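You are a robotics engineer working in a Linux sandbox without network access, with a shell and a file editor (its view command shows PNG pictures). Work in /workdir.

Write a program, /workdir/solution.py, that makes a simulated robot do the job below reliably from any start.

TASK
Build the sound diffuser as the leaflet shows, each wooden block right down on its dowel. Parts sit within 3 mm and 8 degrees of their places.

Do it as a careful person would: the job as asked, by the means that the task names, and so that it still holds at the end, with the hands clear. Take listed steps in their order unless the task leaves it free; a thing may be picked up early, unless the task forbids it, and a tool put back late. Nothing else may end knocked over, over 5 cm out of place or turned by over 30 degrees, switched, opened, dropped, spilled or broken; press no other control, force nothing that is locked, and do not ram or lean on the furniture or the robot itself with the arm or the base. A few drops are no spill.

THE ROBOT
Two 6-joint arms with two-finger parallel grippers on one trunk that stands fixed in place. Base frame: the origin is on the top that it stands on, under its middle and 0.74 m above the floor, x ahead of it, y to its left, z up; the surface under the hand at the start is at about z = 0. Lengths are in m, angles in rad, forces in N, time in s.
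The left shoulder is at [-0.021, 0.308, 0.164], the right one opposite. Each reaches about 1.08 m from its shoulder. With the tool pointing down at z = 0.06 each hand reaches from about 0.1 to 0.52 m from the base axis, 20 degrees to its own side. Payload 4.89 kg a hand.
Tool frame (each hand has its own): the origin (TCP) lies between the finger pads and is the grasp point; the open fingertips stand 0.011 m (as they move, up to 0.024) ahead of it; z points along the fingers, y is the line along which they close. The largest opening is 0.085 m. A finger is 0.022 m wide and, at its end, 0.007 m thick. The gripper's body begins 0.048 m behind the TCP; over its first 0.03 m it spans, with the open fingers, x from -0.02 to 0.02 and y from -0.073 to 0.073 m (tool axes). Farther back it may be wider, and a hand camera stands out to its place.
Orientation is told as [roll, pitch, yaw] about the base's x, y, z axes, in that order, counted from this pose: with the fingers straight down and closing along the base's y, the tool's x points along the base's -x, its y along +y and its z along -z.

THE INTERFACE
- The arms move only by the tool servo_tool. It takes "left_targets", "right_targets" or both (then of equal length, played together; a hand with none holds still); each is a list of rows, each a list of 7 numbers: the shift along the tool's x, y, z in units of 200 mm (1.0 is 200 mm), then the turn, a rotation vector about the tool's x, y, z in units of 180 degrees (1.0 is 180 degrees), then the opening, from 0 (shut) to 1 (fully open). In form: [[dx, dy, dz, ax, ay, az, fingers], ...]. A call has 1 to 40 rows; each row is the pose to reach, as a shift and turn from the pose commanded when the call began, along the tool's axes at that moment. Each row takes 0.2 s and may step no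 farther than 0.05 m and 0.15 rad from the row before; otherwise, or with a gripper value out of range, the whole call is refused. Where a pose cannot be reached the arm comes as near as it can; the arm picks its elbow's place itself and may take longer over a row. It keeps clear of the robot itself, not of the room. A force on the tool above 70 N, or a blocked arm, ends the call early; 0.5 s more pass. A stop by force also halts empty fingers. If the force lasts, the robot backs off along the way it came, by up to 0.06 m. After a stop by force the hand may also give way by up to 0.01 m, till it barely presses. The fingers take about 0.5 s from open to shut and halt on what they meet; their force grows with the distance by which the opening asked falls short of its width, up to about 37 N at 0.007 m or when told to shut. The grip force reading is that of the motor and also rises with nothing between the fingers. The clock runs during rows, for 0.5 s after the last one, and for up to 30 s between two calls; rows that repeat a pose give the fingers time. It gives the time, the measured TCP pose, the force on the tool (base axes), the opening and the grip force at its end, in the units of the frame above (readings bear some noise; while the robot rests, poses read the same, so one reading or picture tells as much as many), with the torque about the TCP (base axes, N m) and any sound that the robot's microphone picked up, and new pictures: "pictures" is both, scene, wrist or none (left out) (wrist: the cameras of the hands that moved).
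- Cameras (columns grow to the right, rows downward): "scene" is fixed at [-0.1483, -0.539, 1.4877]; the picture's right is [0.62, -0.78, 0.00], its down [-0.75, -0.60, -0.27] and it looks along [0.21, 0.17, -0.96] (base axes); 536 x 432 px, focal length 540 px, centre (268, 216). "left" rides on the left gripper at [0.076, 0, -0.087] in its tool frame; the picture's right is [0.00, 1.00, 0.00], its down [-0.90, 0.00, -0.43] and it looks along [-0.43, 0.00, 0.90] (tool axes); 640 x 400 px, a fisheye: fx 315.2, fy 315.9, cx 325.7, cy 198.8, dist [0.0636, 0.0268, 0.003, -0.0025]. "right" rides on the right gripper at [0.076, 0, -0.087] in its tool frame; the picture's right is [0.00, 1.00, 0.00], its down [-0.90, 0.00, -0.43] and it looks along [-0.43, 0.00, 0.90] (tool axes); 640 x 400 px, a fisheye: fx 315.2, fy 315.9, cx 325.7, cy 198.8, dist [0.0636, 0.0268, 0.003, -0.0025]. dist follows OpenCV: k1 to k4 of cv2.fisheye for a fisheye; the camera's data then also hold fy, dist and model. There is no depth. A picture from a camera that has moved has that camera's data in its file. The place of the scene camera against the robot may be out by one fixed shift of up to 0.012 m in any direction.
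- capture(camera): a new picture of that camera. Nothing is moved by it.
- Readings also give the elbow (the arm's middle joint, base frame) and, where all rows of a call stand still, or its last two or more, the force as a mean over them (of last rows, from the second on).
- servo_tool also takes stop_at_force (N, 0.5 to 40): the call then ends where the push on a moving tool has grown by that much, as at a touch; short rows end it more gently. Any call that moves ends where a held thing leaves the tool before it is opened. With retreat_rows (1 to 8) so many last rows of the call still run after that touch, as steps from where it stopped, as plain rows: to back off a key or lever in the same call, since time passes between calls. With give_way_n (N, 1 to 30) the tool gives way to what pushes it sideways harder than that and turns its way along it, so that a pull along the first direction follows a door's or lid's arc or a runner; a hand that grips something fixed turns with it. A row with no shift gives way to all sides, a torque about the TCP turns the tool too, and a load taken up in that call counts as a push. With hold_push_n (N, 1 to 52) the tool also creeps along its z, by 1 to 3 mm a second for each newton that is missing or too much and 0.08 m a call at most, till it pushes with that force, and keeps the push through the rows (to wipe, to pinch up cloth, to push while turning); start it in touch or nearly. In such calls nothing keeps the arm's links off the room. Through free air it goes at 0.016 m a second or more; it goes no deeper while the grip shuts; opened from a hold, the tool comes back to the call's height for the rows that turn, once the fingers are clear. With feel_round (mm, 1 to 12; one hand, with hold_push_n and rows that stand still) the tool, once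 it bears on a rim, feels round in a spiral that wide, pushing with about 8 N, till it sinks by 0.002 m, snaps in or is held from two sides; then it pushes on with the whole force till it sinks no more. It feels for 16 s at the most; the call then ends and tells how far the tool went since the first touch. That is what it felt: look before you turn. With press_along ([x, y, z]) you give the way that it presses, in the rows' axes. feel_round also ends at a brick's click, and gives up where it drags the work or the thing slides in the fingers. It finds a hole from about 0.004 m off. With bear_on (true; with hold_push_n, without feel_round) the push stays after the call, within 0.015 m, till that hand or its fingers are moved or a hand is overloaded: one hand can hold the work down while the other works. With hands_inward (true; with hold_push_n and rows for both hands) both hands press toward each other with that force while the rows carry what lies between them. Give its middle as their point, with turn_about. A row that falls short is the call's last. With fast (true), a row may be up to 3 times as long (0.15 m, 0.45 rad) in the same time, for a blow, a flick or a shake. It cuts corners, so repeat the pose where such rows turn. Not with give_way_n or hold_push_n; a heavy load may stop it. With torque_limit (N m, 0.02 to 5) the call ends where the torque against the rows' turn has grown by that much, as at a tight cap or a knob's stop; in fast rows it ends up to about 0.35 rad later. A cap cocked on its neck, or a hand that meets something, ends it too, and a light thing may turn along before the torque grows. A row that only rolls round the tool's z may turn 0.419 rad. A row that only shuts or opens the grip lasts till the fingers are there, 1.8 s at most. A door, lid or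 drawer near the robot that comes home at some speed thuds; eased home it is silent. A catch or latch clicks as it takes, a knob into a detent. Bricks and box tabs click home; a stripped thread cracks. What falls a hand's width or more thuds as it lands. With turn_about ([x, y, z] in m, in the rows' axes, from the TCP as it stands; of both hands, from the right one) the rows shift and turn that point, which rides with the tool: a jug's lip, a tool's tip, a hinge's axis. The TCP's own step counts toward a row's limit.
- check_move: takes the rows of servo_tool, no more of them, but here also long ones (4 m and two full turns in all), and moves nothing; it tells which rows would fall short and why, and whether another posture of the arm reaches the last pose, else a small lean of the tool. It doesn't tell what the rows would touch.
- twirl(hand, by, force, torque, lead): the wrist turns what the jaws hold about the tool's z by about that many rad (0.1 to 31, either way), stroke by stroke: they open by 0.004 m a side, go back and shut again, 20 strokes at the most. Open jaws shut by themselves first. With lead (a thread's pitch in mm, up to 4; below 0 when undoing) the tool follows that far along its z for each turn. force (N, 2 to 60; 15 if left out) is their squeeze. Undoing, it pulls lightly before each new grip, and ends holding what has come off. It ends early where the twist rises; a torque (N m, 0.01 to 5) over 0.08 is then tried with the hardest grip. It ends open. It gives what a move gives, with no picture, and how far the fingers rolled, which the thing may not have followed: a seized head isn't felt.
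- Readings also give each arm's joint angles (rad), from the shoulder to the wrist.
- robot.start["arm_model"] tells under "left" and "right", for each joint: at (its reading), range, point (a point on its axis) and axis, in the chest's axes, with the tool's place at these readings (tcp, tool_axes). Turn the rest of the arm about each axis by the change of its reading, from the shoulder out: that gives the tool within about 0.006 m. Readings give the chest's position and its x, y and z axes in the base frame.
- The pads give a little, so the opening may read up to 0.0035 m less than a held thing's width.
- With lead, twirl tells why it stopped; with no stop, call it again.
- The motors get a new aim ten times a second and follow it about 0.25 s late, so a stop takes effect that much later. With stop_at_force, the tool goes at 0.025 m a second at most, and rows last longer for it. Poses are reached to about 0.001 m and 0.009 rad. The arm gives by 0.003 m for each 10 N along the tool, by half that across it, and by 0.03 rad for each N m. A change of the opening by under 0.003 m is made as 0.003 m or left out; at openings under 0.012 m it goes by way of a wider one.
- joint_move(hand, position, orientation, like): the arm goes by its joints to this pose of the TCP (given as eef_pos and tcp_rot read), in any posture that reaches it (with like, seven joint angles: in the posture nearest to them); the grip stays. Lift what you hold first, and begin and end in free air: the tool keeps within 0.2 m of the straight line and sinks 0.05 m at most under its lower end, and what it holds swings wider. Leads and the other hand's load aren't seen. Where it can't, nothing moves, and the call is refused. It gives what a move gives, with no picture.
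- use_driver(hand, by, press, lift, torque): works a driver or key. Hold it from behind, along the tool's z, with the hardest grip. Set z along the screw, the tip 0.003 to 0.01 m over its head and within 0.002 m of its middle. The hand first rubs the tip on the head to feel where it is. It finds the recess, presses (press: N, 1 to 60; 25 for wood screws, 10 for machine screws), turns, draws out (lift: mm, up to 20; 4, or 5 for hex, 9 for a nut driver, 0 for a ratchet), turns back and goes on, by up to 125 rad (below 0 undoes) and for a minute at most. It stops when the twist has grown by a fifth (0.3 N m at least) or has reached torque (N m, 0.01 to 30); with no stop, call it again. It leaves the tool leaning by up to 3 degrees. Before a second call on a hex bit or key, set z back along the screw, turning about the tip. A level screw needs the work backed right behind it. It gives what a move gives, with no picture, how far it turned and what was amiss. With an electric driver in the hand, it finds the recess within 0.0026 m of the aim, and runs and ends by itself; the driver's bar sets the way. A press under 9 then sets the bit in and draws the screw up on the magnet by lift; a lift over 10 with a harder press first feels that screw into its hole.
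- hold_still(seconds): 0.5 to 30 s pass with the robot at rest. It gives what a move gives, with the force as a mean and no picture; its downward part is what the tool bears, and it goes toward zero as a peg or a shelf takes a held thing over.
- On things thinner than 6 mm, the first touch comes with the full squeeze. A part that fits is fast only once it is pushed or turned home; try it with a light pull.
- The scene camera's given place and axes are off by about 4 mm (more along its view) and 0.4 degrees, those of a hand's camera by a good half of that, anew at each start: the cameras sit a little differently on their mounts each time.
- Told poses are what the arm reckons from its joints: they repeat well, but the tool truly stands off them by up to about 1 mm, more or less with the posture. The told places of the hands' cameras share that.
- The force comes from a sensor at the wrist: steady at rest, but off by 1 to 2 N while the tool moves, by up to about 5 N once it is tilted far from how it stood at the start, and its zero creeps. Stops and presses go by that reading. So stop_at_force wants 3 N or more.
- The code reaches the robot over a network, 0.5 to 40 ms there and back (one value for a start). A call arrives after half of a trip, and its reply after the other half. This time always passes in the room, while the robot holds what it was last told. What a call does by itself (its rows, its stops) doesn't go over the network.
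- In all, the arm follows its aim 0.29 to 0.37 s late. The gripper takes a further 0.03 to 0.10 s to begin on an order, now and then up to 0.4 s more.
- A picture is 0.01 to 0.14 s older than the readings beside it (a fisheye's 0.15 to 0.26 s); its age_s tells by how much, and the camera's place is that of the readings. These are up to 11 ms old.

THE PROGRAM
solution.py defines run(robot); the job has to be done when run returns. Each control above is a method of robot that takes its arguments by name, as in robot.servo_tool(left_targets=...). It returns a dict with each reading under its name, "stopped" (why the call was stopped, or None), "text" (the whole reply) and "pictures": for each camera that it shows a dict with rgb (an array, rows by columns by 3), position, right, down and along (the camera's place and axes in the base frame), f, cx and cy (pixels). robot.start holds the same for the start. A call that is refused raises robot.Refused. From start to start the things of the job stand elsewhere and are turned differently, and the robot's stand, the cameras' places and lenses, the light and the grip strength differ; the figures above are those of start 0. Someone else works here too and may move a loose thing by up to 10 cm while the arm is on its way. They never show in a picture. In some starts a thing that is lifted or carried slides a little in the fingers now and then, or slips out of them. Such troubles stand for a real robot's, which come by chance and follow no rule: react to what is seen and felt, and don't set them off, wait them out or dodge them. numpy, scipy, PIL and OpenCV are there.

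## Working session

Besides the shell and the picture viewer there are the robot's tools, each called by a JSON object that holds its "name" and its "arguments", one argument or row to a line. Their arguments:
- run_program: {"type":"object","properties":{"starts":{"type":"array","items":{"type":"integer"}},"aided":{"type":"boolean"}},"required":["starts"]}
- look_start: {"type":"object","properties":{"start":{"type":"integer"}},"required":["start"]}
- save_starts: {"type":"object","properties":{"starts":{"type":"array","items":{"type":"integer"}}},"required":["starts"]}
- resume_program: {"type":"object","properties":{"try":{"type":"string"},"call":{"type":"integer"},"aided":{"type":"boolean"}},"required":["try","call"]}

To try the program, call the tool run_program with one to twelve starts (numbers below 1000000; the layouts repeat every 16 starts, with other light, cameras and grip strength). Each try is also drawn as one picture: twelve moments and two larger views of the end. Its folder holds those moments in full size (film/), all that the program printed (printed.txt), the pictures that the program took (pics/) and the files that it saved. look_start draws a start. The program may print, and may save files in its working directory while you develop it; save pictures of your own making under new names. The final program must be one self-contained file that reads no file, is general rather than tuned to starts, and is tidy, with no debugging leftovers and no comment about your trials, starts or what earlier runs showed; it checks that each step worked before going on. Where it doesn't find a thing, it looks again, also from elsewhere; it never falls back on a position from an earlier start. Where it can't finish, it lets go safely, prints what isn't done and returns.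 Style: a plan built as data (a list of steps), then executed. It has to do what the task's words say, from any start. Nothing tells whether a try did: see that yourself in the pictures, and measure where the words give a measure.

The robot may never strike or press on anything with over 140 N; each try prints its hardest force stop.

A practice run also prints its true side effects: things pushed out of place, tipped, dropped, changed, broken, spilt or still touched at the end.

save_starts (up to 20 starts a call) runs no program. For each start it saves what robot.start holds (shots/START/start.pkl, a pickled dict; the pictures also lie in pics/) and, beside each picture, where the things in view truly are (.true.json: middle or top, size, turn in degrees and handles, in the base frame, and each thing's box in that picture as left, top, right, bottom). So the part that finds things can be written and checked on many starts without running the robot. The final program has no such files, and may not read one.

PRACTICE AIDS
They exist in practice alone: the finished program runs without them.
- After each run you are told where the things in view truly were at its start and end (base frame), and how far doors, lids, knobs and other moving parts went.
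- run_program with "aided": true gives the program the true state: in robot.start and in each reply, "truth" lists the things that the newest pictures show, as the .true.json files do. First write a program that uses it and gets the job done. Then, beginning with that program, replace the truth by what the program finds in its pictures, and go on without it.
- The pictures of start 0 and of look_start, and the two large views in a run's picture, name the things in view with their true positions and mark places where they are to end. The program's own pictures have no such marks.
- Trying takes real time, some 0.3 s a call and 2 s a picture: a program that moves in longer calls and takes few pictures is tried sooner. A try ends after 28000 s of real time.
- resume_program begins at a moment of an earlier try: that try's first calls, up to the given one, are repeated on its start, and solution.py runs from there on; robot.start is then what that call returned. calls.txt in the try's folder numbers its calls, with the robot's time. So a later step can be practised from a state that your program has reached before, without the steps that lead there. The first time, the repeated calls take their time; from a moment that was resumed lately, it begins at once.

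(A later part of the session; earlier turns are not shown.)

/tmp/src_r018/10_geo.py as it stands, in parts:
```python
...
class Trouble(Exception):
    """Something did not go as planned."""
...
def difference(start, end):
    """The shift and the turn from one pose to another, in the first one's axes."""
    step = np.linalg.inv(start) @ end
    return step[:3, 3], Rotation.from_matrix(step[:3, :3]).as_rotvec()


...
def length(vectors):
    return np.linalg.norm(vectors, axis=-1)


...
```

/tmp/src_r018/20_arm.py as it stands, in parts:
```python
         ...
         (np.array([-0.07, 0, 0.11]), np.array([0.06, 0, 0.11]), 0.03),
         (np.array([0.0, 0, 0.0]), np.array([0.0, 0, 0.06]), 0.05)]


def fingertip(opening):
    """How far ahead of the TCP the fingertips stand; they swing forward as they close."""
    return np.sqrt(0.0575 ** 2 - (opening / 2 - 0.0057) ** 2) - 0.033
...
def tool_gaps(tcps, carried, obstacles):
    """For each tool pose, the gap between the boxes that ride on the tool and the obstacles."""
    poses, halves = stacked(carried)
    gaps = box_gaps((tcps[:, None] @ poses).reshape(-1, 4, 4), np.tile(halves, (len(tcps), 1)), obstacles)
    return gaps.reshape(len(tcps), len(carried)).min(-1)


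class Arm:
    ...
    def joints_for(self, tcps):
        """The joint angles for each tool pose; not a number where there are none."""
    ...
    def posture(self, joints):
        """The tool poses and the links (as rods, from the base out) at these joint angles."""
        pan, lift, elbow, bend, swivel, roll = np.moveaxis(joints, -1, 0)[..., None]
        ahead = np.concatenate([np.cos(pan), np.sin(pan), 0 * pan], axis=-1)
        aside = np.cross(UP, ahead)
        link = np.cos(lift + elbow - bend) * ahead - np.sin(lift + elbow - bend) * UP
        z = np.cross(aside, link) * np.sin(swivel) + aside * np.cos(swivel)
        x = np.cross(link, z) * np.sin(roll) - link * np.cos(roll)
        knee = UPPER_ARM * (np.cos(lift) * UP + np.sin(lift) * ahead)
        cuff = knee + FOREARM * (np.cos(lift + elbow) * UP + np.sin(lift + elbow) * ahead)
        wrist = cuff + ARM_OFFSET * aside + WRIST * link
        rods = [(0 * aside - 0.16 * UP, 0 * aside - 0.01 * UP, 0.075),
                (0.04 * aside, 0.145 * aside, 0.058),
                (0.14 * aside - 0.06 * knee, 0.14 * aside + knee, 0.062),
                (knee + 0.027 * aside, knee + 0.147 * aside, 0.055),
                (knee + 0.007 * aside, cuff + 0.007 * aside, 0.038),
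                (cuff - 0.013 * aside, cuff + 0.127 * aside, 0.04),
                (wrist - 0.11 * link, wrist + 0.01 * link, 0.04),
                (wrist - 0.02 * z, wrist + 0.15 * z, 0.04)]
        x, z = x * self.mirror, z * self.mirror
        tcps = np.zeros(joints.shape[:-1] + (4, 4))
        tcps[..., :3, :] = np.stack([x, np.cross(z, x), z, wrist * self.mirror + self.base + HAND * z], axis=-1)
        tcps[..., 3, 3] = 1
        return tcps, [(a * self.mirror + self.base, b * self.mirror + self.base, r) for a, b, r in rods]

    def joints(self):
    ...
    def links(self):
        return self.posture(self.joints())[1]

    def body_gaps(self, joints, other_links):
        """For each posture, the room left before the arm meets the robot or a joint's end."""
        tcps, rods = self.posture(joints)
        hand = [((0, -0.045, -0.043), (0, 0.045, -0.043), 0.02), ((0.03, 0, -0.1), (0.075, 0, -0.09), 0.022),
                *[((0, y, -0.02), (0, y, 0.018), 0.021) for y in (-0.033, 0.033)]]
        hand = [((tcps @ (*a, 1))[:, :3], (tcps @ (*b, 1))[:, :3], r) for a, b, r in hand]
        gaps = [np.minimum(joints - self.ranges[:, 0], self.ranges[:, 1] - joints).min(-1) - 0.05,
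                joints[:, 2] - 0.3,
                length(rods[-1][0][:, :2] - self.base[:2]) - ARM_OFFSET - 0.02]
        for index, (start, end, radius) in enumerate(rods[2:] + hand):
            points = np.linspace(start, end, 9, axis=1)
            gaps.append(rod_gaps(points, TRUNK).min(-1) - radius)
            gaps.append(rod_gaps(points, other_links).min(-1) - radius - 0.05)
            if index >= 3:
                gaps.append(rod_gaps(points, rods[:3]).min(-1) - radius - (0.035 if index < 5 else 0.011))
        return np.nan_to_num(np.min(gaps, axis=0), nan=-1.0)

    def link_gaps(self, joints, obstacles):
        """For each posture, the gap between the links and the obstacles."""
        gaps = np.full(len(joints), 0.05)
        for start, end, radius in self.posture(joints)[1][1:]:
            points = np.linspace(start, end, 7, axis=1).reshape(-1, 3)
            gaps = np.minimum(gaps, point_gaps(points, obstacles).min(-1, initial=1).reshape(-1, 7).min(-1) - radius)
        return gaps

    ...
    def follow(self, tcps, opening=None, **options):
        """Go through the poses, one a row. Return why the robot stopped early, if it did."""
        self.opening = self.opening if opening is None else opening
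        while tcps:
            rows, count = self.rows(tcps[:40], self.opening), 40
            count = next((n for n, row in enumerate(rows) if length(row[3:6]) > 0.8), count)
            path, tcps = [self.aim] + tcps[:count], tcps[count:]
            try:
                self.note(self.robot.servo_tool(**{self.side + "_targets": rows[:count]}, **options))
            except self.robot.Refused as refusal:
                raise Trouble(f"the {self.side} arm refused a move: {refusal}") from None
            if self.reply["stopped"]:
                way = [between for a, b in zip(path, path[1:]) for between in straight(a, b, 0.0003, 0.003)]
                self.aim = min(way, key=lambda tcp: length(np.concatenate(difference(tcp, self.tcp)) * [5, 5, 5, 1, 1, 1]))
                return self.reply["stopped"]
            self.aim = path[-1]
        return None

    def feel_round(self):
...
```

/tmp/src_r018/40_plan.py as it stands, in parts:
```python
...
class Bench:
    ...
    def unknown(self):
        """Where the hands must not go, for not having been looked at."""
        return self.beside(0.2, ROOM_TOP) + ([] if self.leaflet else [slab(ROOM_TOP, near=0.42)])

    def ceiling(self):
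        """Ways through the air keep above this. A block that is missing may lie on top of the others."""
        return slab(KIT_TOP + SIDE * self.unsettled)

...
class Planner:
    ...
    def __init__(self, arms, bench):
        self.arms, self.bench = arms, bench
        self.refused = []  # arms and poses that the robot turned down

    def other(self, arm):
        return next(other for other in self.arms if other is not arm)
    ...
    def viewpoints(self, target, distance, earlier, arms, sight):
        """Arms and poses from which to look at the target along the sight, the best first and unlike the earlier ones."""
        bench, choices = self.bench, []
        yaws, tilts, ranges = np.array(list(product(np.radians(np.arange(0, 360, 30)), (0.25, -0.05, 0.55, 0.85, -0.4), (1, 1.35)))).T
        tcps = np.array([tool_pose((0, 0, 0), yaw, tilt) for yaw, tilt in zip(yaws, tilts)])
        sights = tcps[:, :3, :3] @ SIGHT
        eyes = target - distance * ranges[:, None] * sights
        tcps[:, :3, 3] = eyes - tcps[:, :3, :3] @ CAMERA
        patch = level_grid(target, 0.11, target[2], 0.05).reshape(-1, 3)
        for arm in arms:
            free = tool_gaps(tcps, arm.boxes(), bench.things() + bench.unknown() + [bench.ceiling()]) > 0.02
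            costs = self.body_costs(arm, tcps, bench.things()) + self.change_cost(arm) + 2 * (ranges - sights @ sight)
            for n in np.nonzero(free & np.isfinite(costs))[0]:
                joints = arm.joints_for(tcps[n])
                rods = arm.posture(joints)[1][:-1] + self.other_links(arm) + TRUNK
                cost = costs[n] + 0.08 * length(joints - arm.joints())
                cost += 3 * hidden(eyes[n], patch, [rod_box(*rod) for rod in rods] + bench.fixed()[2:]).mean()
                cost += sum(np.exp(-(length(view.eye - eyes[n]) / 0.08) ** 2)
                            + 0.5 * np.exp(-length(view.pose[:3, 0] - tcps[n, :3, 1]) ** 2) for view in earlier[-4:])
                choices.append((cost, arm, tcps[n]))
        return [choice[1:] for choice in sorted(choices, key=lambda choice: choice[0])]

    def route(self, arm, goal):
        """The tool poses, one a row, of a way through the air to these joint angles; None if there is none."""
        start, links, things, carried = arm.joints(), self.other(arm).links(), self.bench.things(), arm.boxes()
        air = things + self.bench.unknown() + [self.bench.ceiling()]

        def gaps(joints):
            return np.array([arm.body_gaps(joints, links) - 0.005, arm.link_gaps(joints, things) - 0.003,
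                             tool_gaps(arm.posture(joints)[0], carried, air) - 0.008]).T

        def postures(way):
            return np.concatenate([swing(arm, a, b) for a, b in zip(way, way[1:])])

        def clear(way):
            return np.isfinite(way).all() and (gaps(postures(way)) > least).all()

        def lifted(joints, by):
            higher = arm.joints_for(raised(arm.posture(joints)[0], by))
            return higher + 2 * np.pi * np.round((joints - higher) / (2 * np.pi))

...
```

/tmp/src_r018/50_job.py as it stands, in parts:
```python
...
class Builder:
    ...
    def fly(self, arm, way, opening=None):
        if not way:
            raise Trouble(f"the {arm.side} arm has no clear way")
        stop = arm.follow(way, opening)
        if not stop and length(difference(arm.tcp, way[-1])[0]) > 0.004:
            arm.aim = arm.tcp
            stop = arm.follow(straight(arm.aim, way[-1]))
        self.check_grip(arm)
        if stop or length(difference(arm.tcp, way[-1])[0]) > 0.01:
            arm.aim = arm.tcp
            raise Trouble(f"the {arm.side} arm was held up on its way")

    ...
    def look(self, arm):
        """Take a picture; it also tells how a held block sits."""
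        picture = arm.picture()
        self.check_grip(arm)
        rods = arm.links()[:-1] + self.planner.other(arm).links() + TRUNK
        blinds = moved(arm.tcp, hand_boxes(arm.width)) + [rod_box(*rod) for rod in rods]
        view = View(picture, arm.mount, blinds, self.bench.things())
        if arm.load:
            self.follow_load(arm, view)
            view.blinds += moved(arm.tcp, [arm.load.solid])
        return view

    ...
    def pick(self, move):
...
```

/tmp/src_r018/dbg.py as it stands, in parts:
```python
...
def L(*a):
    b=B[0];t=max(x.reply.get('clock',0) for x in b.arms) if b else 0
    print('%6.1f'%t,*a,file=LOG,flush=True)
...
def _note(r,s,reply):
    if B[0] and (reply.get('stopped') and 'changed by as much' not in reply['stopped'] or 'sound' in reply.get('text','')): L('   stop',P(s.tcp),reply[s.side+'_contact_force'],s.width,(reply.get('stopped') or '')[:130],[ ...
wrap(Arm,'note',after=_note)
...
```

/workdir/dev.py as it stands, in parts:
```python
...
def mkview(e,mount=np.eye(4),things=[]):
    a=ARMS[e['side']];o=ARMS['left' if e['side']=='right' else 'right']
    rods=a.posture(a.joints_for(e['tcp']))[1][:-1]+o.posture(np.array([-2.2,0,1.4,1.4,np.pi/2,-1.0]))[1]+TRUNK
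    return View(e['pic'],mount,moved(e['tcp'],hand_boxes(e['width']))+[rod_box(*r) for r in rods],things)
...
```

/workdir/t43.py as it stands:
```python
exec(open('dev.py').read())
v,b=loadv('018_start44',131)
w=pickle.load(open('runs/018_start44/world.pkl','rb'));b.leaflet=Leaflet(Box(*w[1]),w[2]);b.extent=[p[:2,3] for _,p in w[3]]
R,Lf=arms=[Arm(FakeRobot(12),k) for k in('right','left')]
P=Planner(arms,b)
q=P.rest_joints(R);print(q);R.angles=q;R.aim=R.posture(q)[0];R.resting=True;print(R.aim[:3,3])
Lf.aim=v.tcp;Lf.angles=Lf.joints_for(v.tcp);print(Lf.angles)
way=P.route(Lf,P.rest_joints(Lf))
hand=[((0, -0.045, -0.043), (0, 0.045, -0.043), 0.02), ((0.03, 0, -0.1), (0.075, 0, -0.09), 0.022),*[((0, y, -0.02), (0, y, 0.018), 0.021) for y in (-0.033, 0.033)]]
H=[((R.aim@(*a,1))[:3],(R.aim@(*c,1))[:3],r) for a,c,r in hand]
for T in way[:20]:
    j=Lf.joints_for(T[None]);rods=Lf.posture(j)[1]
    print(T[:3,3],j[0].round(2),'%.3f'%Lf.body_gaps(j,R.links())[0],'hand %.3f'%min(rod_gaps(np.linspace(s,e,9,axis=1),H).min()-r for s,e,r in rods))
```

{"name": "run_program", "arguments": {
  "starts": [44]
}}

```text
start 44: the program ran to its end; ended at 40 s after 11 calls; force stops 1, the hardest at 92 N; side effects: none; picture: runs/019_start44/film.png
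truly, at the start (base frame, m): dowel board middle [0.195, -0.218, 0.016], turned 105.0 degrees; padauk block middle [0.336, -0.679, 0.04], turned 30.0 degrees; maple block middle [0.216, -0.572, 0.015], turned -59.0 degrees; walnut block middle [0.434, -0.541, 0.053], turned -101.0 degrees; cherry block middle [0.114, -0.699, 0.028], turned 175.0 degrees; padauk block middle [0.3, -0.518, 0.04], turned -58.0 degrees; cherry block middle [0.218, -0.484, 0.028], turned 56.0 degrees; walnut block middle [0.444, -0.481, 0.053], turned -89.0 degrees; cherry block middle [0.394, 0.1, 0.028], turned -70.0 degrees; padauk block middle [0.371, -0.33, 0.04], turned -102.0 degrees; maple block middle [0.297, -0.447, 0.015], turned -91.0 degrees; walnut block middle [0.386, -0.409, 0.053], turned 2.0 degrees; maple block middle [0.142, 0.172, 0.015], turned -79.0 degrees; padauk block middle [0.309, 0.104, 0.04], turned 71.0 degrees; maple block middle [0.153, -0.011, 0.015], turned -104.0 degrees; walnut block middle [0.394, 0.01, 0.053], turned -106.0 degrees
truly, at the end (base frame, m): dowel board middle [0.183, -0.222, 0.016], turned 106.0 degrees; padauk block middle [0.336, -0.679, 0.04], turned 30.0 degrees; maple block middle [0.216, -0.572, 0.015], turned -59.0 degrees; walnut block middle [0.431, -0.55, 0.053], turned -86.0 degrees; cherry block middle [0.114, -0.699, 0.028], turned 175.0 degrees; padauk block middle [0.3, -0.518, 0.04], turned -58.0 degrees; cherry block middle [0.215, -0.486, 0.028], turned 55.0 degrees; walnut block middle [0.431, -0.509, 0.053], turned -86.0 degrees; cherry block middle [0.394, 0.1, 0.028], turned -70.0 degrees; padauk block middle [0.291, -0.36, 0.041], turned -89.0 degrees; maple block middle [0.251, -0.453, 0.015], turned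 -90.0 degrees; walnut block middle [0.29, -0.447, 0.054], turned 0.0 degrees; maple block middle [0.142, 0.172, 0.015], turned -79.0 degrees; padauk block middle [0.309, 0.104, 0.04], turned 71.0 degrees; maple block middle [0.153, -0.011, 0.015], turned -104.0 degrees; walnut block middle [0.354, 0.011, 0.053], turned -127.0 degrees
left None [0.0401 0.7825 0.6182] [0.0409 0.7837 0.6181] 
right None [ 0.3835 -0.2529  0.6178] [ 0.3837 -0.2529  0.6181] 
left None [ 0.6513 -0.0584  0.2494] [ 0.6518 -0.0591  0.249 ] 
left stopped in row 9 (left hand): the force on the tool passed its limit at 92 N (the readings are from after the stop); the commanded pose is now the measured one [ 0.5016 -0.198   0.2543] [ 0.2413 -0.3196  0.249 ] 
left None [ 0.2293 -0.2889  0.2749] [ 0.2298 -0.2934  0.2684] 
None clock: 38.8
left_eef_pos: [0.3592, -0.2314, 0.3043]
left_tcp_rot: [-0.019, -0.012, -2.648]
left_contact_force: [-0.3, -0.7, -1.3]
left_moment: [0.1, -0.03, 0.0]
left_grip_width: 0.0851
left_gripper_force: 0.2
left_joint angles: [0.949, 0.536, 0.0, 0.986, 1.503, 1.562, -1.698]
left_elbow: [0.1811, 0.239, 0.5288]
left hand out of reach, approached as far as the arm can: row 8 (row 8: the arm would meet the other arm; short by 0.025 m and 0.035 rad)
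right_eef_pos: [0.384, -0.2529, 0.6176]
right_tcp_rot: [0.002, -0.005, 1.1]
right_contact_force: [-1.3, -0.2, -0.5]
right_moment: [0.04, -0.19, 0.01]
right_grip_width: 0.0851
right_gripper_force: 0.0
right_joint angles: [0.096, -0.101, 0.0, 0.904, 0.803, 1.566, -1.004]
right_elbow: [0.016, -0.4169, 0.587]
left joints allow a turn about the tool's z of: [1.222, -4.712]
chest position: [0.0, -0.0001, 0.1641]
chest axes: [[1.0, 0.0, 0.0], [0.0, 1.0
[ 0.3592 -0.2314  0.3043]
None clock: 40.0
left_eef_pos: [0.3592, -0.2313, 0.3043]
left_tcp_rot: [-0.019, -0.011, -2.648]
left_contact_force: [-0.2, -0.7, -1.2]
left_mean force: [-0.21, -0.81, -1.25]
left_moment: [0.08, -0.02, 0.0]
left_grip_width: 0.0851
left_gripper_force: 0.2
left_joint angles: [0.949, 0.536, 0.0, 0.986, 1.503
[ 0.3592 -0.2313  0.3043]
```

```bash
cd /workdir; python3 - <<'E'
import re
def sub(f,a,b):
    s=open(f).read();assert s.count(a)==1,(f,a,s.count(a));open(f,'w').write(s.replace(a,b))
f='src/20_arm.py'
sub(f,'''         (np.array([0.0, 0, 0.0]), np.array([0.0, 0, 0.06]), 0.05)]
''','''         (np.array([0.0, 0, 0.0]), np.array([0.0, 0, 0.06]), 0.05)]
HAND_RODS = [((0, -0.045, -0.043), (0, 0.045, -0.043), 0.02), ((0.03, 0, -0.1), (0.075, 0, -0.09), 0.022),
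             ((0, -0.033, -0.02), (0, -0.033, 0.018), 0.021), ((0, 0.033, -0.02), (0, 0.033, 0.018), 0.021)]
LINKS = 7  # so many of an arm's rods come before those of its hand
''')
sub(f,'''"""The tool poses and the links (as rods, from the base out) at these joint angles."""''','''"""The tool poses, and the links and the hand as rods from the base out, at these joint angles."""''')
sub(f,'''        return tcps, [(a * self.mirror + self.base, b * self.mirror + self.base, r) for a, b, r in rods]
''','''        return tcps, [(a * self.mirror + self.base, b * self.mirror + self.base, r) for a, b, r in rods] \\
            + [((tcps @ (*a, 1))[..., :3], (tcps @ (*b, 1))[..., :3], r) for a, b, r in HAND_RODS]
''')
sub(f,'''        tcps, rods = self.posture(joints)
        hand = [((0, -0.045, -0.043), (0, 0.045, -0.043), 0.02), ((0.03, 0, -0.1), (0.075, 0, -0.09), 0.022),
                *[((0, y, -0.02), (0, y, 0.018), 0.021) for y in (-0.033, 0.033)]]
        hand = [((tcps @ (*a, 1))[:, :3], (tcps @ (*b, 1))[:, :3], r) for a, b, r in hand]
''','''        rods = self.posture(joints)[1]
''')
sub(f,"length(rods[-1][0][:, :2] - self.base[:2])","length(rods[LINKS][0][:, :2] - self.base[:2])")
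sub(f,"enumerate(rods[2:] + hand)","enumerate(rods[2:])")
sub(f,"self.posture(joints)[1][1:]:","self.posture(joints)[1][1:LINKS + 1]:")
sub(f,'''            self.aim = path[-1]
        return None
''','''            if length(difference(self.tcp, path[-1])[0]) > 0.015:
                self.aim = self.tcp
                return "fell short"
            self.aim = path[-1]
        return None
''')
f='src/40_plan.py'
sub(f,"arm.posture(joints)[1][:-1] +","arm.posture(joints)[1][:LINKS] +")
sub(f,'''        self.refused = []  # arms and poses that the robot turned down
''','''        self.refused = []  # arms and poses that the robot turned down
        self.snags = {arm: [] for arm in arms}  # boxes round the places that a hand could not pass
''')
sub(f,'''        air = things + self.bench.unknown() + [self.bench.ceiling()]

        def gaps(joints):
            return np.array([arm.body_gaps(joints, links) - 0.005, arm.link_gaps(joints, things) - 0.003,
                             tool_gaps(arm.posture(joints)[0], carried, air) - 0.008]).T
''','''        air = things + self.bench.unknown() + [self.bench.ceiling()]

        def gaps(joints):
            tcps = arm.posture(joints)[0]
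            return np.array([arm.body_gaps(joints, links) - 0.005, arm.link_gaps(joints, things) - 0.003,
                             tool_gaps(tcps, carried, air) - 0.008,
                             length(tcps[:, None, :3, 3] - np.reshape(self.snags[arm], (-1, 3))).min(axis=1, initial=1) - 0.06]).T
''')
sub(f,"# boxes round the places that a hand could not pass","# places that a hand could not pass")
f='src/50_job.py'
sub(f,"arm.links()[:-1] +","arm.links()[:LINKS] +")
sub(f,'''            arm.aim = arm.tcp
            raise Trouble(f"the {arm.side} arm was held up on its way")
''','''            arm.aim, places = arm.tcp, np.array(way + way[-1:] * 2)[:, :3, 3]
            self.planner.snags[arm].append(places[np.argmin(length(places - arm.tcp[:3, 3])) + 2])
            raise Trouble(f"the {arm.side} arm was held up on its way")
''')
sub('dev.py',"a.posture(a.joints_for(e['tcp']))[1][:-1]","a.posture(a.joints_for(e['tcp']))[1][:LINKS]")
sub('src/dbg.py',"or 'sound' in reply.get('text','')): L(","or 'sound' in reply.get('text','') or 'out of reach' in reply.get('text','')): L(")
sub('src/dbg.py',"if 'sound' in l])","if 'sound' in l or 'out of reach' in l])")
E
grep -n "posture(\|links()" src/[0-9]*.py | cut -c1-170; python3 t43.py | head -30; cat simf.py; cat simall.sh; grep -v " ok" of0 | cut -c1-220
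```

```text
src/20_arm.py:92:    def posture(self, joints):
src/20_arm.py:126:        return self.posture(self.joints())[1]
src/20_arm.py:130:        rods = self.posture(joints)[1]
src/20_arm.py:145:        for start, end, radius in self.posture(joints)[1][1:LINKS + 1]:
src/20_arm.py:210:    tcps = arm.posture(eased(40))[0]
src/40_plan.py:196:        return other.links() if other.resting else other.posture(self.rest_joints(other))[1]
src/40_plan.py:407:                rods = arm.posture(joints)[1][:LINKS] + self.other_links(arm) + TRUNK
src/40_plan.py:417:        start, links, things, carried = arm.joints(), self.other(arm).links(), self.bench.things(), arm.boxes()
src/40_plan.py:421:            tcps = arm.posture(joints)[0]
src/40_plan.py:433:            higher = arm.joints_for(raised(arm.posture(joints)[0], by))
src/40_plan.py:447:            vias = vias[(gaps(vias) > 0).all(axis=1) & (length(arm.joints_for(arm.posture(vias)[0])[:, :5] - vias[:, :5]) < 0.01)]
src/40_plan.py:451:        return next((list(arm.posture(postures(way))[0]) for way in ways() if clear(way)), None)
src/50_job.py:71:        rods = arm.links()[:LINKS] + self.planner.other(arm).links() + TRUNK
[ 0.1001 -0.1     0.9     0.8     1.5708 -1.    ]
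[ 0.3838 -0.2528  0.6178]
[ 1.1498  0.5703  1.0287  1.5954  1.5602 -1.7283]
[ 0.2357 -0.2881  0.2904] [ 1.15  0.54  1.03  1.6   1.59 -1.7 ] 0.020 hand 0.070
[ 0.2454 -0.2772  0.3305] [ 1.15  0.49  1.03  1.6   1.65 -1.65] 0.025 hand 0.075
[ 0.2504 -0.2702  0.3533] [ 1.15  0.46  1.02  1.61  1.68 -1.62] 0.027 hand 0.077
[ 0.2453 -0.2686  0.3666] [ 1.15  0.44  1.02  1.61  1.66 -1.62] 0.030 hand 0.080
[ 0.2398 -0.2667  0.381 ] [ 1.15  0.42  1.02  1.6   1.65 -1.62] 0.030 hand 0.080
[ 0.2332 -0.2641  0.3974] [ 1.15  0.4   1.01  1.6   1.64 -1.62] 0.031 hand 0.081
[ 0.2254 -0.2605  0.4164] [ 1.16  0.38  1.01  1.6   1.62 -1.62] 0.024 hand 0.074
[ 0.2159 -0.2557  0.4388] [ 1.16  0.35  1.    1.59  1.6  -1.62] 0.017 hand 0.067
[ 0.2046 -0.2492  0.4646] [ 1.16  0.31  1.    1.59  1.57 -1.63] 0.015 hand 0.065
[ 0.1911 -0.2405  0.4937] [ 1.17  0.27  0.99  1.58  1.55 -1.63] 0.022 hand 0.072
[ 0.1757 -0.2293  0.5257] [ 1.17  0.23  0.98  1.58  1.52 -1.63] 0.035 hand 0.089
[ 0.1583 -0.2153  0.5597] [ 1.17  0.18  0.98  1.57  1.48 -1.63] 0.032 hand 0.103
[ 0.1393 -0.1984  0.5948] [ 1.18  0.13  0.97  1.57  1.45 -1.63] 0.021 hand 0.126
[ 0.1191 -0.1789  0.6298] [ 1.18  0.08  0.96  1.56  1.41 -1.63] 0.017 hand 0.158
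[ 0.0983 -0.1571  0.6635] [ 1.19  0.03  0.95  1.55  1.38 -1.63] 0.027 hand 0.193
[ 0.0775 -0.1338  0.6951] [ 1.19 -0.02  0.94  1.55  1.34 -1.64] 0.048 hand 0.228
[ 0.0575 -0.1099  0.7237] [ 1.19 -0.07  0.93  1.54  1.31 -1.64] 0.076 hand 0.260
[ 0.0386 -0.0862  0.7489] [ 1.2  -0.11  0.92  1.53  1.28 -1.64] 0.107 hand 0.292
[ 0.0214 -0.0637  0.7704] [ 1.2  -0.15  0.92  1.53  1.25 -1.64] 0.111 hand 0.323
[ 0.0062 -0.0429  0.7884] [ 1.21 -0.19  0.91  1.52  1.23 -1.64] 0.096 hand 0.352
import sys
src=open('sim.py').read();exec(src[:src.rindex("if __name__")])
if sys.argv[1] in 'ab':
  for s,ns,board,built,leaf,blocks in pickle.load(open('cand_%s.pkl'%sys.argv[1],'rb')):
    w=W[int(s)];board=on_table(*board[:2,3],yaw_of(board))
    ok,out=simulate(board,leaf,w[2],blocks,built,True,w[3]);left=[(b.wood,b.pose[:3,3].round(3),b.pose[2,2].round(2)) for b in STATE[1].blocks if not b.standing] if STATE else ''
    print(s,ns[0],' '.join(out),left,flush=True)
else:
  for seed in range(int(sys.argv[1]),int(sys.argv[2])):
    r=np.random.default_rng(seed);board,leaf,pattern,blocks=W[seed%16];blocks=sorted(blocks,key=lambda b:(HEIGHT[b[0]],r.random()))
    k=r.integers(20);built={}
    for w,p in blocks[:k]: built[[c for c in CELLS if pattern[c]==w and c not in built][0]]=w
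    w,p=blocks[k];rest=blocks[k+1:]
    bases=[rod_box(np.array([.06,y,0]),np.array([.06,y,.1]),.075) for y in(-.42,.42)]+[rod_box(*x) for x in TRUNK]
    while True:
        c=p[:2,3]+(board[:2,3]-p[:2,3])*r.random()**3+r.normal(size=2)*.06
        q=resting(w,*c,r.uniform(-3.14,3.14),r.choice([1,1,1,2])*np.pi/2)
        if -.03<c[0]<.56 and box_gaps(q[None],block_half(w)[None],moved(board,board_solids(built))+[Box(*leaf)]+bases+[Box(b,block_half(v)) for v,b in rest])[0]>0: break
    ok,out=simulate(board,leaf,pattern,rest+[(w,q)],built,True,blocks);left=[(b.wood,b.pose[:3,3].round(3),b.pose[2,2].round(2)) for b in STATE[1].blocks if not b.standing]
    print(seed,w[0],'~' if abs(q[2,2])<.5 else '^',c.round(2),' '.join(out),left or '',flush=True)
#!/bin/bash
export OMP_NUM_THREADS=1
python3 sim.py w 0 1 2 3 4 5 6 7 > o0 & python3 sim.py w 8 9 10 11 12 13 14 15 > o1; wait; cat o0 o1
0 c ~ [ 0.3  -0.06] cL>~ c+10> t 7 
1 m ~ [ 0.2  -0.25] p+2> m-2>~ m+10> t 7 
2 c ~ [0.31 0.07] c>~ c+10> t 7 
3 w ~ [ 0.37 -0.2 ] wL-10> t 6 
4 c ~ [ 0.17 -0.61] c-8> t 2 
5 w ~ [ 0.35 -0.71] NOROUTE1 walnut NOROUTE1 walnut NOROUTE1 walnut NOROUTE1 walnut NOROUTE1 walnut NOROUTE1 walnut FAIL walnut (4, 1) [('walnut', array([ 0.355, -0.71 ,  0.02 ]), np.float64(0.0))]
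6 p ~ [ 0.27 -0.48] p+2>~ p+10> t 4 
7 c ~ [0.22 0.05] cL-10> t 1 
8 m ~ [ 0.13 -0.06] mL-8> t 3 
9 w ~ [ 0.33 -0.68] FAIL walnut (4, 1) [('walnut', array([ 0.332, -0.681,  0.02 ]), np.float64(0.0))]
10 w ~ [ 0.28 -0.68] NOROUTE1 walnut NOROUTE1 walnut NOROUTE1 walnut NOROUTE1 walnut NOROUTE1 walnut NOROUTE1 walnut NOROUTE1 walnut NOROUTE1 walnut NOROUTE1 walnut NOROUTE1 walnut NOROUTE1 walnut NOROUTE1 walnut NOROUTE
11 w ^ [ 0.49 -0.12] NOROUTE1 walnut NOROUTE1 walnut NOROUTE1 walnut NOROUTE1 walnut NOROUTE1 walnut NOROUTE1 walnut NOROUTE1 walnut NOROUTE1 walnut NOROUTE1 walnut NOROUTE1 walnut NOROUTE1 walnut NOROUTE1 walnut NOROUTE
12 p ~ [ 0.35 -0.32] pL>~ pL-8> t 2 
13 c ~ [ 0.4  -0.24] w> c>~ c+10> t 10 
14 p ^ [0.33 0.27] p>^ p+6>~ pL-6> t 15 
15 w ^ [ 0.35 -0.6 ] NOROUTE1 walnut NOROUTE1 walnut NOROUTE1 walnut NOROUTE1 walnut NOROUTE1 walnut NOROUTE1 walnut NOROUTE1 walnut NOROUTE1 walnut NOROUTE1 walnut NOROUTE1 walnut NOROUTE1 walnut NOROUTE1 walnut NOROUTE
16 m ~ [ 0.21 -0.17] m+10> t 9 
17 c ^ [0.17 0.22] c+8>~ c-8> t 3 
18 p ~ [ 0.28 -0.47] p>~ p-8> t 5 
19 m ~ [ 0.05 -0.77] m>~ m+8> t 6 
20 m ~ [0.16 0.01] m-6> t 2 
21 w ~ [ 0.31 -0.24] NOROUTE1 walnut NOREST [('walnut', array([ 0.309, -0.24 ,  0.02 ]), np.float64(0.0))]
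22 m ~ [0.31 0.26] mL-4>~ mL+10> t 3 
23 c ~ [ 0.17 -0.1 ] c+10> t 3 
24 c ~ [ 0.2  -0.74] c>~ c-8> t 2 
25 c ~ [ 0.14 -0.56] c-10> t 2 
26 p ~ [ 0.28 -0.38] NOROUTE1 padauk FAIL padauk (4, 3) [('padauk', array([ 0.279, -0.38 ,  0.02 ]), np.float64(0.0))]
27 p ~ [ 0.2  -0.02] NOROUTE1 padauk NOROUTE1 padauk NOROUTE1 padauk NOROUTE1 padauk NOROUTE1 padauk NOROUTE1 padauk NOROUTE1 padauk NOROUTE1 padauk NOROUTE1 padauk NOROUTE1 padauk NOROUTE1 padauk NOROUTE1 padauk NOROUTE
28 w ~ [ 0.42 -0.15] wL-10> t 3 
29 c ~ [ 0.21 -0.26] cL>~ cL+8> t 5 
30 p ~ [ 0.3 -0.2] p-2>~ pL-10> t 5 
31 w ~ [ 0.43 -0.19] NOROUTE1 walnut NOROUTE1 walnut NOROUTE1 walnut NOROUTE1 walnut NOROUTE1 walnut NOROUTE1 walnut NOROUTE1 walnut NOROUTE1 walnut NOROUTE1 walnut NOROUTE1 walnut NOROUTE1 walnut NOROUTE1 walnut NOREST 
32 m ~ [ 0.33 -0.62] w> m>~ m+10> t 3 
33 m ~ [0.2  0.29] m>~ m+10> t 3 
34 w ^ [ 0.34 -0.1 ] w+6>~ w-10> t 6 
35 m ~ [ 0.01 -0.17] mL-2>~ mL+8> t 4 
36 w ^ [ 0.41 -0.48] w+10>~ w-10> t 4 
37 c ~ [ 0.   -0.73] c>~ c-8> t 3 
38 w ~ [0.33 0.16] w+10> t 4 
39 m ^ [0.22 0.01] m-8>~ m+10> t 2 
40 w ~ [ 0.38 -0.19] NOROUTE1 walnut NOROUTE1 walnut NOROUTE1 walnut NOROUTE1 walnut NOROUTE1 walnut NOROUTE1 walnut NOROUTE1 walnut NOROUTE1 walnut NOROUTE1 walnut NOROUTE1 walnut NOROUTE1 walnut NOREST [('walnut', arra
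41 c ~ [ 0.17 -0.15] c+10> t 1 
42 m ^ [ 0.36 -0.87] m-2>^ m-8>~ m-8> t 4 
43 c ~ [ 0.31 -0.05] c>~ c-10> t 2 
44 w ~ [ 0.33 -0.43] wL-10> t 3 
45 c ~ [ 0.21 -0.25] cL+10> t 0 
46 w ^ [ 0.44 -0.26] w+6>~ w+10> t 4 
47 m ~ [ 0.25 -0.17] p> c> m>~ m-8> t 8 
48 c ~ [ 0.26 -0.11] cL-8> t 2 
49 m ^ [0.27 0.36] mL-8>~ m-6> t 5 
50 m ~ [ 0.28 -0.16] p> mL+10> t 4 
51 p ~ [ 0.16 -0.6 ] p-2>~ p-10> t 3 
52 m ~ [ 0.11 -0.25] m-6> t 3 
53 m ~ [ 0.17 -0.03] m>~ m+10> t 3 
54 m ~ [0.16 0.28] mL+10> t 2 
55 p ~ [ 0.26 -0.04] p>~ p+10> t 4 
56 c ~ [ 0.16 -0.66] c>~ c-8> t 3 
57 w ~ [ 0.28 -0.48] w>~ w-10> t 3 
58 m ~ [ 0.35 -0.96] p> m+8> t 4 
59 c ~ [ 0.22 -0.62] c-2>~ c+10> t 2 
60 w ~ [ 0.4  -0.57] NOROUTE1 walnut NOROUTE1 walnut NOROUTE1 walnut NOROUTE1 walnut NOROUTE1 walnut NOROUTE1 walnut NOROUTE1 walnut NOROUTE1 walnut NOROUTE1 walnut NOROUTE1 walnut NOROUTE1 walnut NOROUTE1 walnut NOROUTE
61 p ~ [ 0.29 -0.69] p-4>~ p-4>~ p-4>~ p-4>~ p-4>~ p-4>~ p-4>~ p-4>~ p-4>~ p-4>~ p-4>~ p-4>~ p-4>~ p-4>~ p-4>~ p-4>~ LOOP [('padauk', array([ 0.257, -0.703,  0.02 ]), np.float64(0.0))]
62 c ~ [0.2  0.23] cL-8> t 2 
63 p ~ [ 0.2  -0.57] NOROUTE1 padauk NOROUTE1 padauk NOROUTE1 padauk NOROUTE1 padauk NOROUTE1 padauk NOROUTE1 padauk NOROUTE1 padauk NOROUTE1 padauk NOROUTE1 padauk NOROUTE1 padauk NOROUTE1 padauk NOROUTE1 padauk NOROUTE
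64 w ^ [ 0.41 -0.75] NOROUTE1 walnut NOROUTE1 walnut NOROUTE1 walnut NOROUTE1 walnut NOROUTE1 walnut NOROUTE1 walnut NOROUTE1 walnut NOROUTE1 walnut NOROUTE1 walnut NOROUTE1 walnut NOROUTE1 walnut NOROUTE1 walnut NOROUTE
65 c ~ [ 0.08 -0.3 ] c-4>~ cL+10> t 4 
66 c ~ [0.26 0.02] c-8> t 3 
67 c ~ [ 0.15 -0.83] c-8> t 3 
68 p ^ [ 0.25 -0.73] p+8>~ p-8> t 1 
69 w ~ [ 0.47 -0.59] NOROUTE1 walnut NOROUTE1 walnut NOROUTE1 walnut NOROUTE1 walnut NOROUTE1 walnut NOROUTE1 walnut NOROUTE1 walnut NOROUTE1 walnut NOROUTE1 walnut NOROUTE1 walnut NOROUTE1 walnut NOROUTE1 walnut NOROUTE
70 p ^ [0.36 0.26] pL+6>~ p-10> t 4 
71 m ~ [0.16 0.18] m+10> t 1 
72 c ^ [ 0.34 -0.15] c+10>~ c-8> t 4 
73 m ~ [ 0.22 -0.46] m-2>~ m+8> t 2 
74 c ~ [ 0.21 -0.21] cL+10> t 0 
75 c ~ [ 0.4  -0.06] w> c-2>~ c+10> t 8 
76 c ~ [0.17 0.1 ] cL-6> t 1 
77 c ^ [ 0.17 -0.34] c+10>~ cL+10> t 4 
78 m ~ [0.28 0.4 ] mL+2>~ mL+8> t 2 
79 w ~ [ 0.28 -0.67] NOROUTE1 walnut NOROUTE1 walnut NOROUTE1 walnut NOROUTE1 walnut NOROUTE1 walnut NOROUTE1 walnut NOROUTE1 walnut NOROUTE1 walnut NOROUTE1 walnut NOROUTE1 walnut NOROUTE1 walnut NOROUTE1 walnut FAIL wa
80 p ~ [ 0.27 -0.49] p-2>~ p-10> t 3 
81 c ~ [0.04 0.08] DRAGc5 c-8> t 7 
82 p ^ [ 0.16 -0.48] FAIL padauk (4, 3) [('padauk', array([ 0.157, -0.482,  0.04 ]), np.float64(-1.0))]
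83 c ^ [ 0.39 -0.15] w> c+10>~ c-6> t 7 
84 m ^ [ 0.22 -0.55] p-2> m-8>~ m+10> t 5 
85 c ^ [ 0.08 -0.72] c+8>~ c-8> t 3 
86 p ~ [0.25 0.14] pL-10> t 1 
87 w ~ [0.32 0.01] w-2>~ w-10> t 6 
88 m ~ [ 0.1  -0.03] DRAGm8 m-8> t 11 
89 p ~ [0.32 0.04] p>~ p-10> t 6 
90 m ^ [ 0.12 -0.21] mL+8>~ mL+8> t 2 
91 w ~ [ 0.49 -0.02] NOROUTE1 walnut NOROUTE1 walnut NOREST [('walnut', array([ 0.495, -0.019,  0.02 ]), np.float64(0.0))]
92 m ^ [ 0.31 -0.18] mL-8>~ mL+10> t 3 
93 c ~ [ 0.15 -0.22] cL+10> t 1 
94 m ~ [0.18 0.14] m>~ m+10> t 3 
95 w ~ [ 0.49 -0.14] wL-10> t 4 
96 m ~ [ 0.27 -0.66] m>~ m+10> t 2 
97 w ^ [ 0.34 -0.36] w+10>~ w-10> t 3 
98 c ~ [ 0.12 -0.6 ] c-4>~ c-8> t 3 
99 m ~ [ 0.25 -0.13] m>~ m-8> t 4 
100 m ~ [ 0.3  -0.52] m>~ m+8> t 2 
101 p ~ [ 0.31 -0.25] p+8> t 4 
102 c ^ [ 0.2  -0.48] c-6>~ cL+10> t 5 
103 p ~ [0.31 0.05] p>~ p+10> t 6 
104 m ~ [ 0.22 -0.15] m+8> t 2 
105 p ~ [ 0.28 -0.51] p>~ p-10> t 3 
106 m ~ [ 0.24 -0.28] mL+10> t 1 
107 c ~ [ 0.04 -0.63] c-6> t 3 
108 c ~ [ 0.26 -0.02] c+10> t 3 
109 w ~ [ 0.4  -0.22] NOROUTE1 walnut NOROUTE1 walnut NOROUTE1 walnut NOROUTE1 walnut NOROUTE1 walnut NOROUTE1 walnut NOROUTE1 walnut NOROUTE1 walnut NOROUTE1 walnut NOROUTE1 walnut NOROUTE1 walnut NOROUTE1 walnut NOREST
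110 w ~ [ 0.27 -0.21] w>~ w-10> t 4 
111 c ^ [ 0.21 -0.14] c+10>~ c-8> t 2 
112 w ~ [ 0.53 -0.06] w+10> t 2 
113 c ^ [0.46 0.33] cL+8>~ c-8> t 4 
114 c ~ [ 0.31 -0.02] c-8> t 3 
115 m ~ [ 0.08 -0.67] m-2>~ m+8> t 3 
116 p ^ [ 0.27 -0.1 ] p+6>~ p-10> t 4 
117 m ^ [ 0.19 -0.6 ] m+2>^ m+10>~ m+10> t 4 
118 c ~ [ 0.35 -0.49] c-10> t 1 
119 w ~ [ 0.38 -0.42] w>~ w-10> t 4 
```

```bash
cd /workdir; for f in runs/01[58]_start*/log.txt; do python3 - $f <<'E'
import sys,re
L=open(sys.argv[1]).read().split('\n');pick=None
for i,l in enumerate(L):
    if 'PICK' in l: pick=l
    if 'LOST' in l:
        nxt=[x for x in L[i:i+200] if 'hole' in x or 'PICK' in x][:1]
        print(sys.argv[1][5:16],re.sub(r' m0.*lean','',pick[12:])[:75],'|',l[12:45],'|',nxt and nxt[0][7:60])
E
done; grep -n -i "ASKEW\|does not\|FEEL\|LOST\|not reached" runs/018_start42/log.txt | cut -c1-330
```

```text
015_start32 right maple m (0.104 0.044 0.015 z1.00) 0.20 -> (1, 1) (0.2845 -0.2791 0.03 | maple (0.1938 -0.0304 0.1918 y-57 |    hole m~ (0.136 -0.008 0.015 z-1.00) m0.76/d0.36/p1
015_start32 right padauk p (0.205 -0.061 0.040 z1.00) 0.00 -> (2, 1) (0.2835 -0.3197 0. | padauk (0.2637 -0.1475 0.2392 y-1 |    hole p~ (0.185 -0.007 0.020 z0.00) m0.79/d0.37/p0.
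018_start42 right padauk p (0.317 -0.340 0.040 z1.00) 0.00 -> None (0.2366 -0.1784 0.04 | padauk (0.2596 -0.2064 0.2251 y-1 | PICK right padauk p (0.315 -0.266 0.040 z1.00) m0.83/
018_start43 right walnut w (0.349 -0.671 0.052 z1.00) 0.00 -> None (0.3186 0.0056 0.052 | walnut (0.3499 -0.6703 0.2397 y-1 |    hole w~ (0.288 -0.609 0.020 z-0.00) m0.88/d0.28/p0
018_start43 right walnut w (0.466 -0.076 0.052 z1.00) 0.00 -> (4, 1) (0.3761 -0.3072 0. | walnut (0.4658 -0.0769 0.2395 y-1 | PICK right walnut w (0.466 -0.076 0.052 z1.00) m0.87/
018_start43 right walnut w (0.139 -0.144 0.052 z1.00) 0.00 -> (1, 2) (0.2438 -0.3128 0. | walnut (0.1383 -0.1441 0.2473 y-1 |    hole w~ (0.223 -0.157 0.020 z-0.00) m0.94/d0.29/p0
018_start46 left maple m (0.162 -0.266 0.015 z1.00) 0.00 -> (1, 1) (0.2769 0.0028 0.033 | maple (0.2775 0.0027 0.1929 y86.2 | PICK left maple m (0.149 0.279 0.015 z1.00) m0.84/d0.
018_start46 right walnut w (0.385 0.257 0.053 z1.00) 0.00 -> (2, 3) (0.3584 -0.0487 0.0 | walnut (0.3845 0.2573 0.2396 y-62 |    hole w~ (0.306 0.211 0.020 z0.00) m0.92/d0.30/p0.4
018_start46 right walnut w (0.462 -0.201 0.052 z1.00) 0.00 -> (0, 1) (0.2843 0.0440 0.0 | walnut (0.4629 -0.2006 0.2467 y-1 | PICK right walnut w (0.463 -0.200 0.052 z1.00) m0.80/
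70: 247.2    FEEL maple dz -0.7 [1.5 1.6 0.7 mm 4 -1 15 mrad] 
309: 915.4 LOST padauk (0.2596 -0.2064 0.2251 y-177.7)
312: 920.5    ASKEW cherry (0.2776 -0.5654 0.0455 y-7.5) [0.1 -0.2 14.1 mm 0 0 -10 mrad]
389:1090.6   ! insert the padauk block does not go onto its dowel
398:1125.1    not reached (0.2118 -0.4242 0.1032 y82.6) right hand would fall short: row 1 (row 1: joint 6 at its end (1 is at the shoulder); short by 0.272 m and 0.803 rad; no clear posture reaches the last pose from here; it does with the tool turned by [0.035, 0.244, -0.105] rad about the base axes)
491:1390.5    FEEL walnut dz -0.6 [0.7 1.4 0.6 mm 10 -2 -4 mrad] 
```

```bash
cd /workdir; sed -n '300,335p;372,402p' runs/018_start42/log.txt | cut -c1-200; grep -n "not reached" runs/018_start44/log.txt | cut -c1-330
```

```text
 897.2    seat [(1, 0)] waiting set()
 897.2   planned padauk (0, 3) 0.00 cpu 88
 897.2 PICK right padauk p (0.317 -0.340 0.040 z1.00) m0.84/d0.28/p1.2 lean 0.00 -> None (0.2366 -0.1784 0.0400 y0.0) z1 
 902.0   view 100 right (0.3170 -0.3401 0.2253 y-167.0) cpu 88
 908.6   view 101 right (0.3180 -0.3391 0.1190 y-166.5) cpu 88
 911.4    lower False h 0.0000 dz -0.9 [0.3 0.3 0.9 mm -4 4 -2 mrad] [0.3, 0.6, -0.6]
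 915.4    stop (0.2596 -0.2064 0.2251 y-177.7) [-0.3, 0.3, -0.3] 0.0299 stopped in row 5 (right hand): the held thing left the tool; the commanded pose is now the measured one []
 915.4   ! travel the padauk block slipped from the fingers
 915.4   ! put_down the padauk block slipped from the fingers
 915.4 LOST padauk (0.2596 -0.2064 0.2251 y-177.7)
 920.5   view 102 right (0.2986 -0.5116 0.2244 y149.9) cpu 89
 920.5     fit_board [-0.2 -0.1 0.2 mm 1 1 0 mrad] 0.88 169
 920.5    ASKEW cherry (0.2776 -0.5654 0.0455 y-7.5) [0.1 -0.2 14.1 mm 0 0 -10 mrad]
 926.1   view 103 right (0.3297 -0.5214 0.2241 y-120.2) cpu 89
 926.1     fit_board [0.4 0.2 0.5 mm -1 -0 0 mrad] 0.91 172
 926.1    seat 14 waiting set()
 930.8   view 104 right (0.2603 -0.2270 0.2510 y-60.0) cpu 90
 930.8    new ['p (0.316 -0.267 0.040 z1.00) m0.83/d0.32/p0.0', 'w (0.377 -0.248 0.052 z1.00) m0.80/d0.32/p0.0']
 930.8    lacking [0, 0, 0, 1] missing ['w? (0.381 -0.351 0.052 z1.00) m0.94/d0.30/p1.2']
 930.8    fallen ['walnut'] [] cpu 93
 939.8   view 105 right (0.3886 -0.3462 0.2160 y-150.0) cpu 94
 939.8    new ['w (0.382 -0.350 0.052 z1.00) m0.77/d0.27/p0.0']
 939.8    lacking [0, 0, 0, 0] missing []
 939.8    fallen [] [] cpu 95
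 939.8   planned padauk (0, 3) 1.35 cpu 96
 939.8 PICK right padauk p (0.315 -0.266 0.040 z1.00) m0.83/d0.30/p1.2 lean 0.40 -> (0, 3) (0.2112 -0.4293 0.0580 y-97.5) z1 
 946.3   view 106 right (0.3106 -0.2638 0.2280 y156.6) cpu 96
 952.9   view 107 right (0.3099 -0.2648 0.1204 y157.1) cpu 96
 955.6    lower False h 0.0000 dz 0.1 [-0.6 -0.2 0.1 mm -1 -1 -2 mrad] [0.2, 0.3, -0.8]
 962.8     fit_block [-0.6 0.5 -0.4 mm 0 0 -3 mrad] 0.95 40
 962.8   view 108 right (0.2125 -0.4233 0.2468 y82.5) cpu 97
 962.8     fit_board [0.0 0.4 0.1 mm 0 -3 -1 mrad] 0.95 144
 967.9     fit_block [-0.2 -0.2 0.5 mm -0 3 -1 mrad] 0.98 42
 967.9   view 109 right (0.2109 -0.4252 0.1666 y82.5) cpu 97
 967.9     fit_board [-0.2 -0.0 0.5 mm -0 -3 -1 mrad] 0.86 107
 972.2    lower False h -0.0050 dz 18.4 [-7.6 -0.4 -16.8 mm -0 2 3 mrad] [-0.1, 0.7, 0.4]
1056.9     fit_block [0.1 -0.2 0.0 mm -0 4 0 mrad] 0.98 41
1056.9   view 121 right (0.2112 -0.4240 0.1670 y82.5) cpu 101
1056.9     fit_board [0.0 -0.4 0.5 mm 0 -3 2 mrad] 0.84 101
1060.7    lower False h -0.0050 dz 26.3 [-9.2 -0.5 -24.7 mm -2 -0 -3 mrad] [-0.7, 0.4, 0.2]
1069.0     fit_block [0.9 -0.3 0.6 mm 1 -3 1 mrad] 0.98 42
1069.0   view 122 right (0.2991 -0.4529 0.3073 y179.7) cpu 101
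1069.0     fit_board [-0.4 -0.6 0.1 mm 2 1 -2 mrad] 0.94 63
1074.4     fit_block [-0.4 -0.4 -0.1 mm -1 8 1 mrad] 1.00 43
1074.4   view 123 right (0.2295 -0.3131 0.2755 y-89.8) cpu 101
1074.4     fit_board [0.2 0.8 0.6 mm -5 -5 3 mrad] 0.95 105
1086.1     fit_block [-0.6 0.6 -0.4 mm 1 3 2 mrad] 1.00 42
1086.1   view 124 right (0.2999 -0.4121 0.3030 y30.0) cpu 101
1086.1     fit_board [-0.2 0.0 0.4 mm 1 -2 -1 mrad] 0.98 130
1090.6     fit_block [-0.5 -0.5 0.5 mm -1 -3 1 mrad] 0.98 42
1090.6   view 125 right (0.2997 -0.4936 0.3034 y-30.0) cpu 102
1090.6     fit_board [0.2 -0.4 0.2 mm 2 -0 1 mrad] 0.92 130
1090.6    seat [(1, 3), (0, 2)] waiting {(0, 2), (1, 3)}
1090.6   ! insert the padauk block does not go onto its dowel
1109.8     fit_block [-0.6 0.8 -0.2 mm 1 -2 2 mrad] 1.00 42
1109.8   view 126 right (0.0610 -0.1752 0.2287 y29.8) cpu 102
1116.8     fit_block [0.3 -0.5 -0.1 mm -1 1 -0 mrad] 0.95 40
1116.8   view 127 right (0.0592 -0.1770 0.1060 y29.8) cpu 103
1119.8    lower True h -0.0120 dz 0.2 [0.3 -0.5 -0.4 mm 3 5 3 mrad] [-1.0, 1.1, 1.1]
1123.3   view 128 right (0.0596 -0.1755 0.2294 y30.2) cpu 103
1123.3   planned padauk (0, 3) 0.99 cpu 104
1123.3 PICK right padauk p (0.057 -0.178 0.040 z1.00) m0.00/d0.27/p1.2 lean 0.40 -> (0, 3) (0.2111 -0.4295 0.0580 y-97.4) z1 
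1125.1    not reached (0.2118 -0.4242 0.1032 y82.6) right hand would fall short: row 1 (row 1: joint 6 at its end (1 is at the shoulder); short by 0.272 m and 0.803 rad; no clear posture reaches the l
1125.1   ! reach_for a pose is out of the right arm's reach
1125.1   ! pick a pose is out of the right arm's reach
1126.0   planned padauk (0, 3) 1.13 cpu 105
1126.0 PICK right padauk p (0.057 -0.178 0.040 z1.00) m0.00/d0.27/p1.2 lean 0.40 -> (0, 3) (0.2111 -0.4295 0.0580 y172.6) z1 
276: 942.7    not reached (0.1477 -0.3104 0.1032 y105.3) right hand would fall short: row 1 (row 1: the arm would meet the robot's body; short by 0.281 m and 1.204 rad; no clear posture reaches the last pose from here; it does with the tool turned by [-0.07, 0.227, -0.105] rad about the base axes)
281: 954.5    not reached (0.1477 -0.3104 0.1032 y-74.7) right hand would fall short: row 1 (row 1: the arm would meet the robot's body; short by 0.281 m and 1.204 rad; no clear posture reaches the last pose from here; it does with the tool turned by [-0.14, -0.209, 0.07] rad about the base axes)
```

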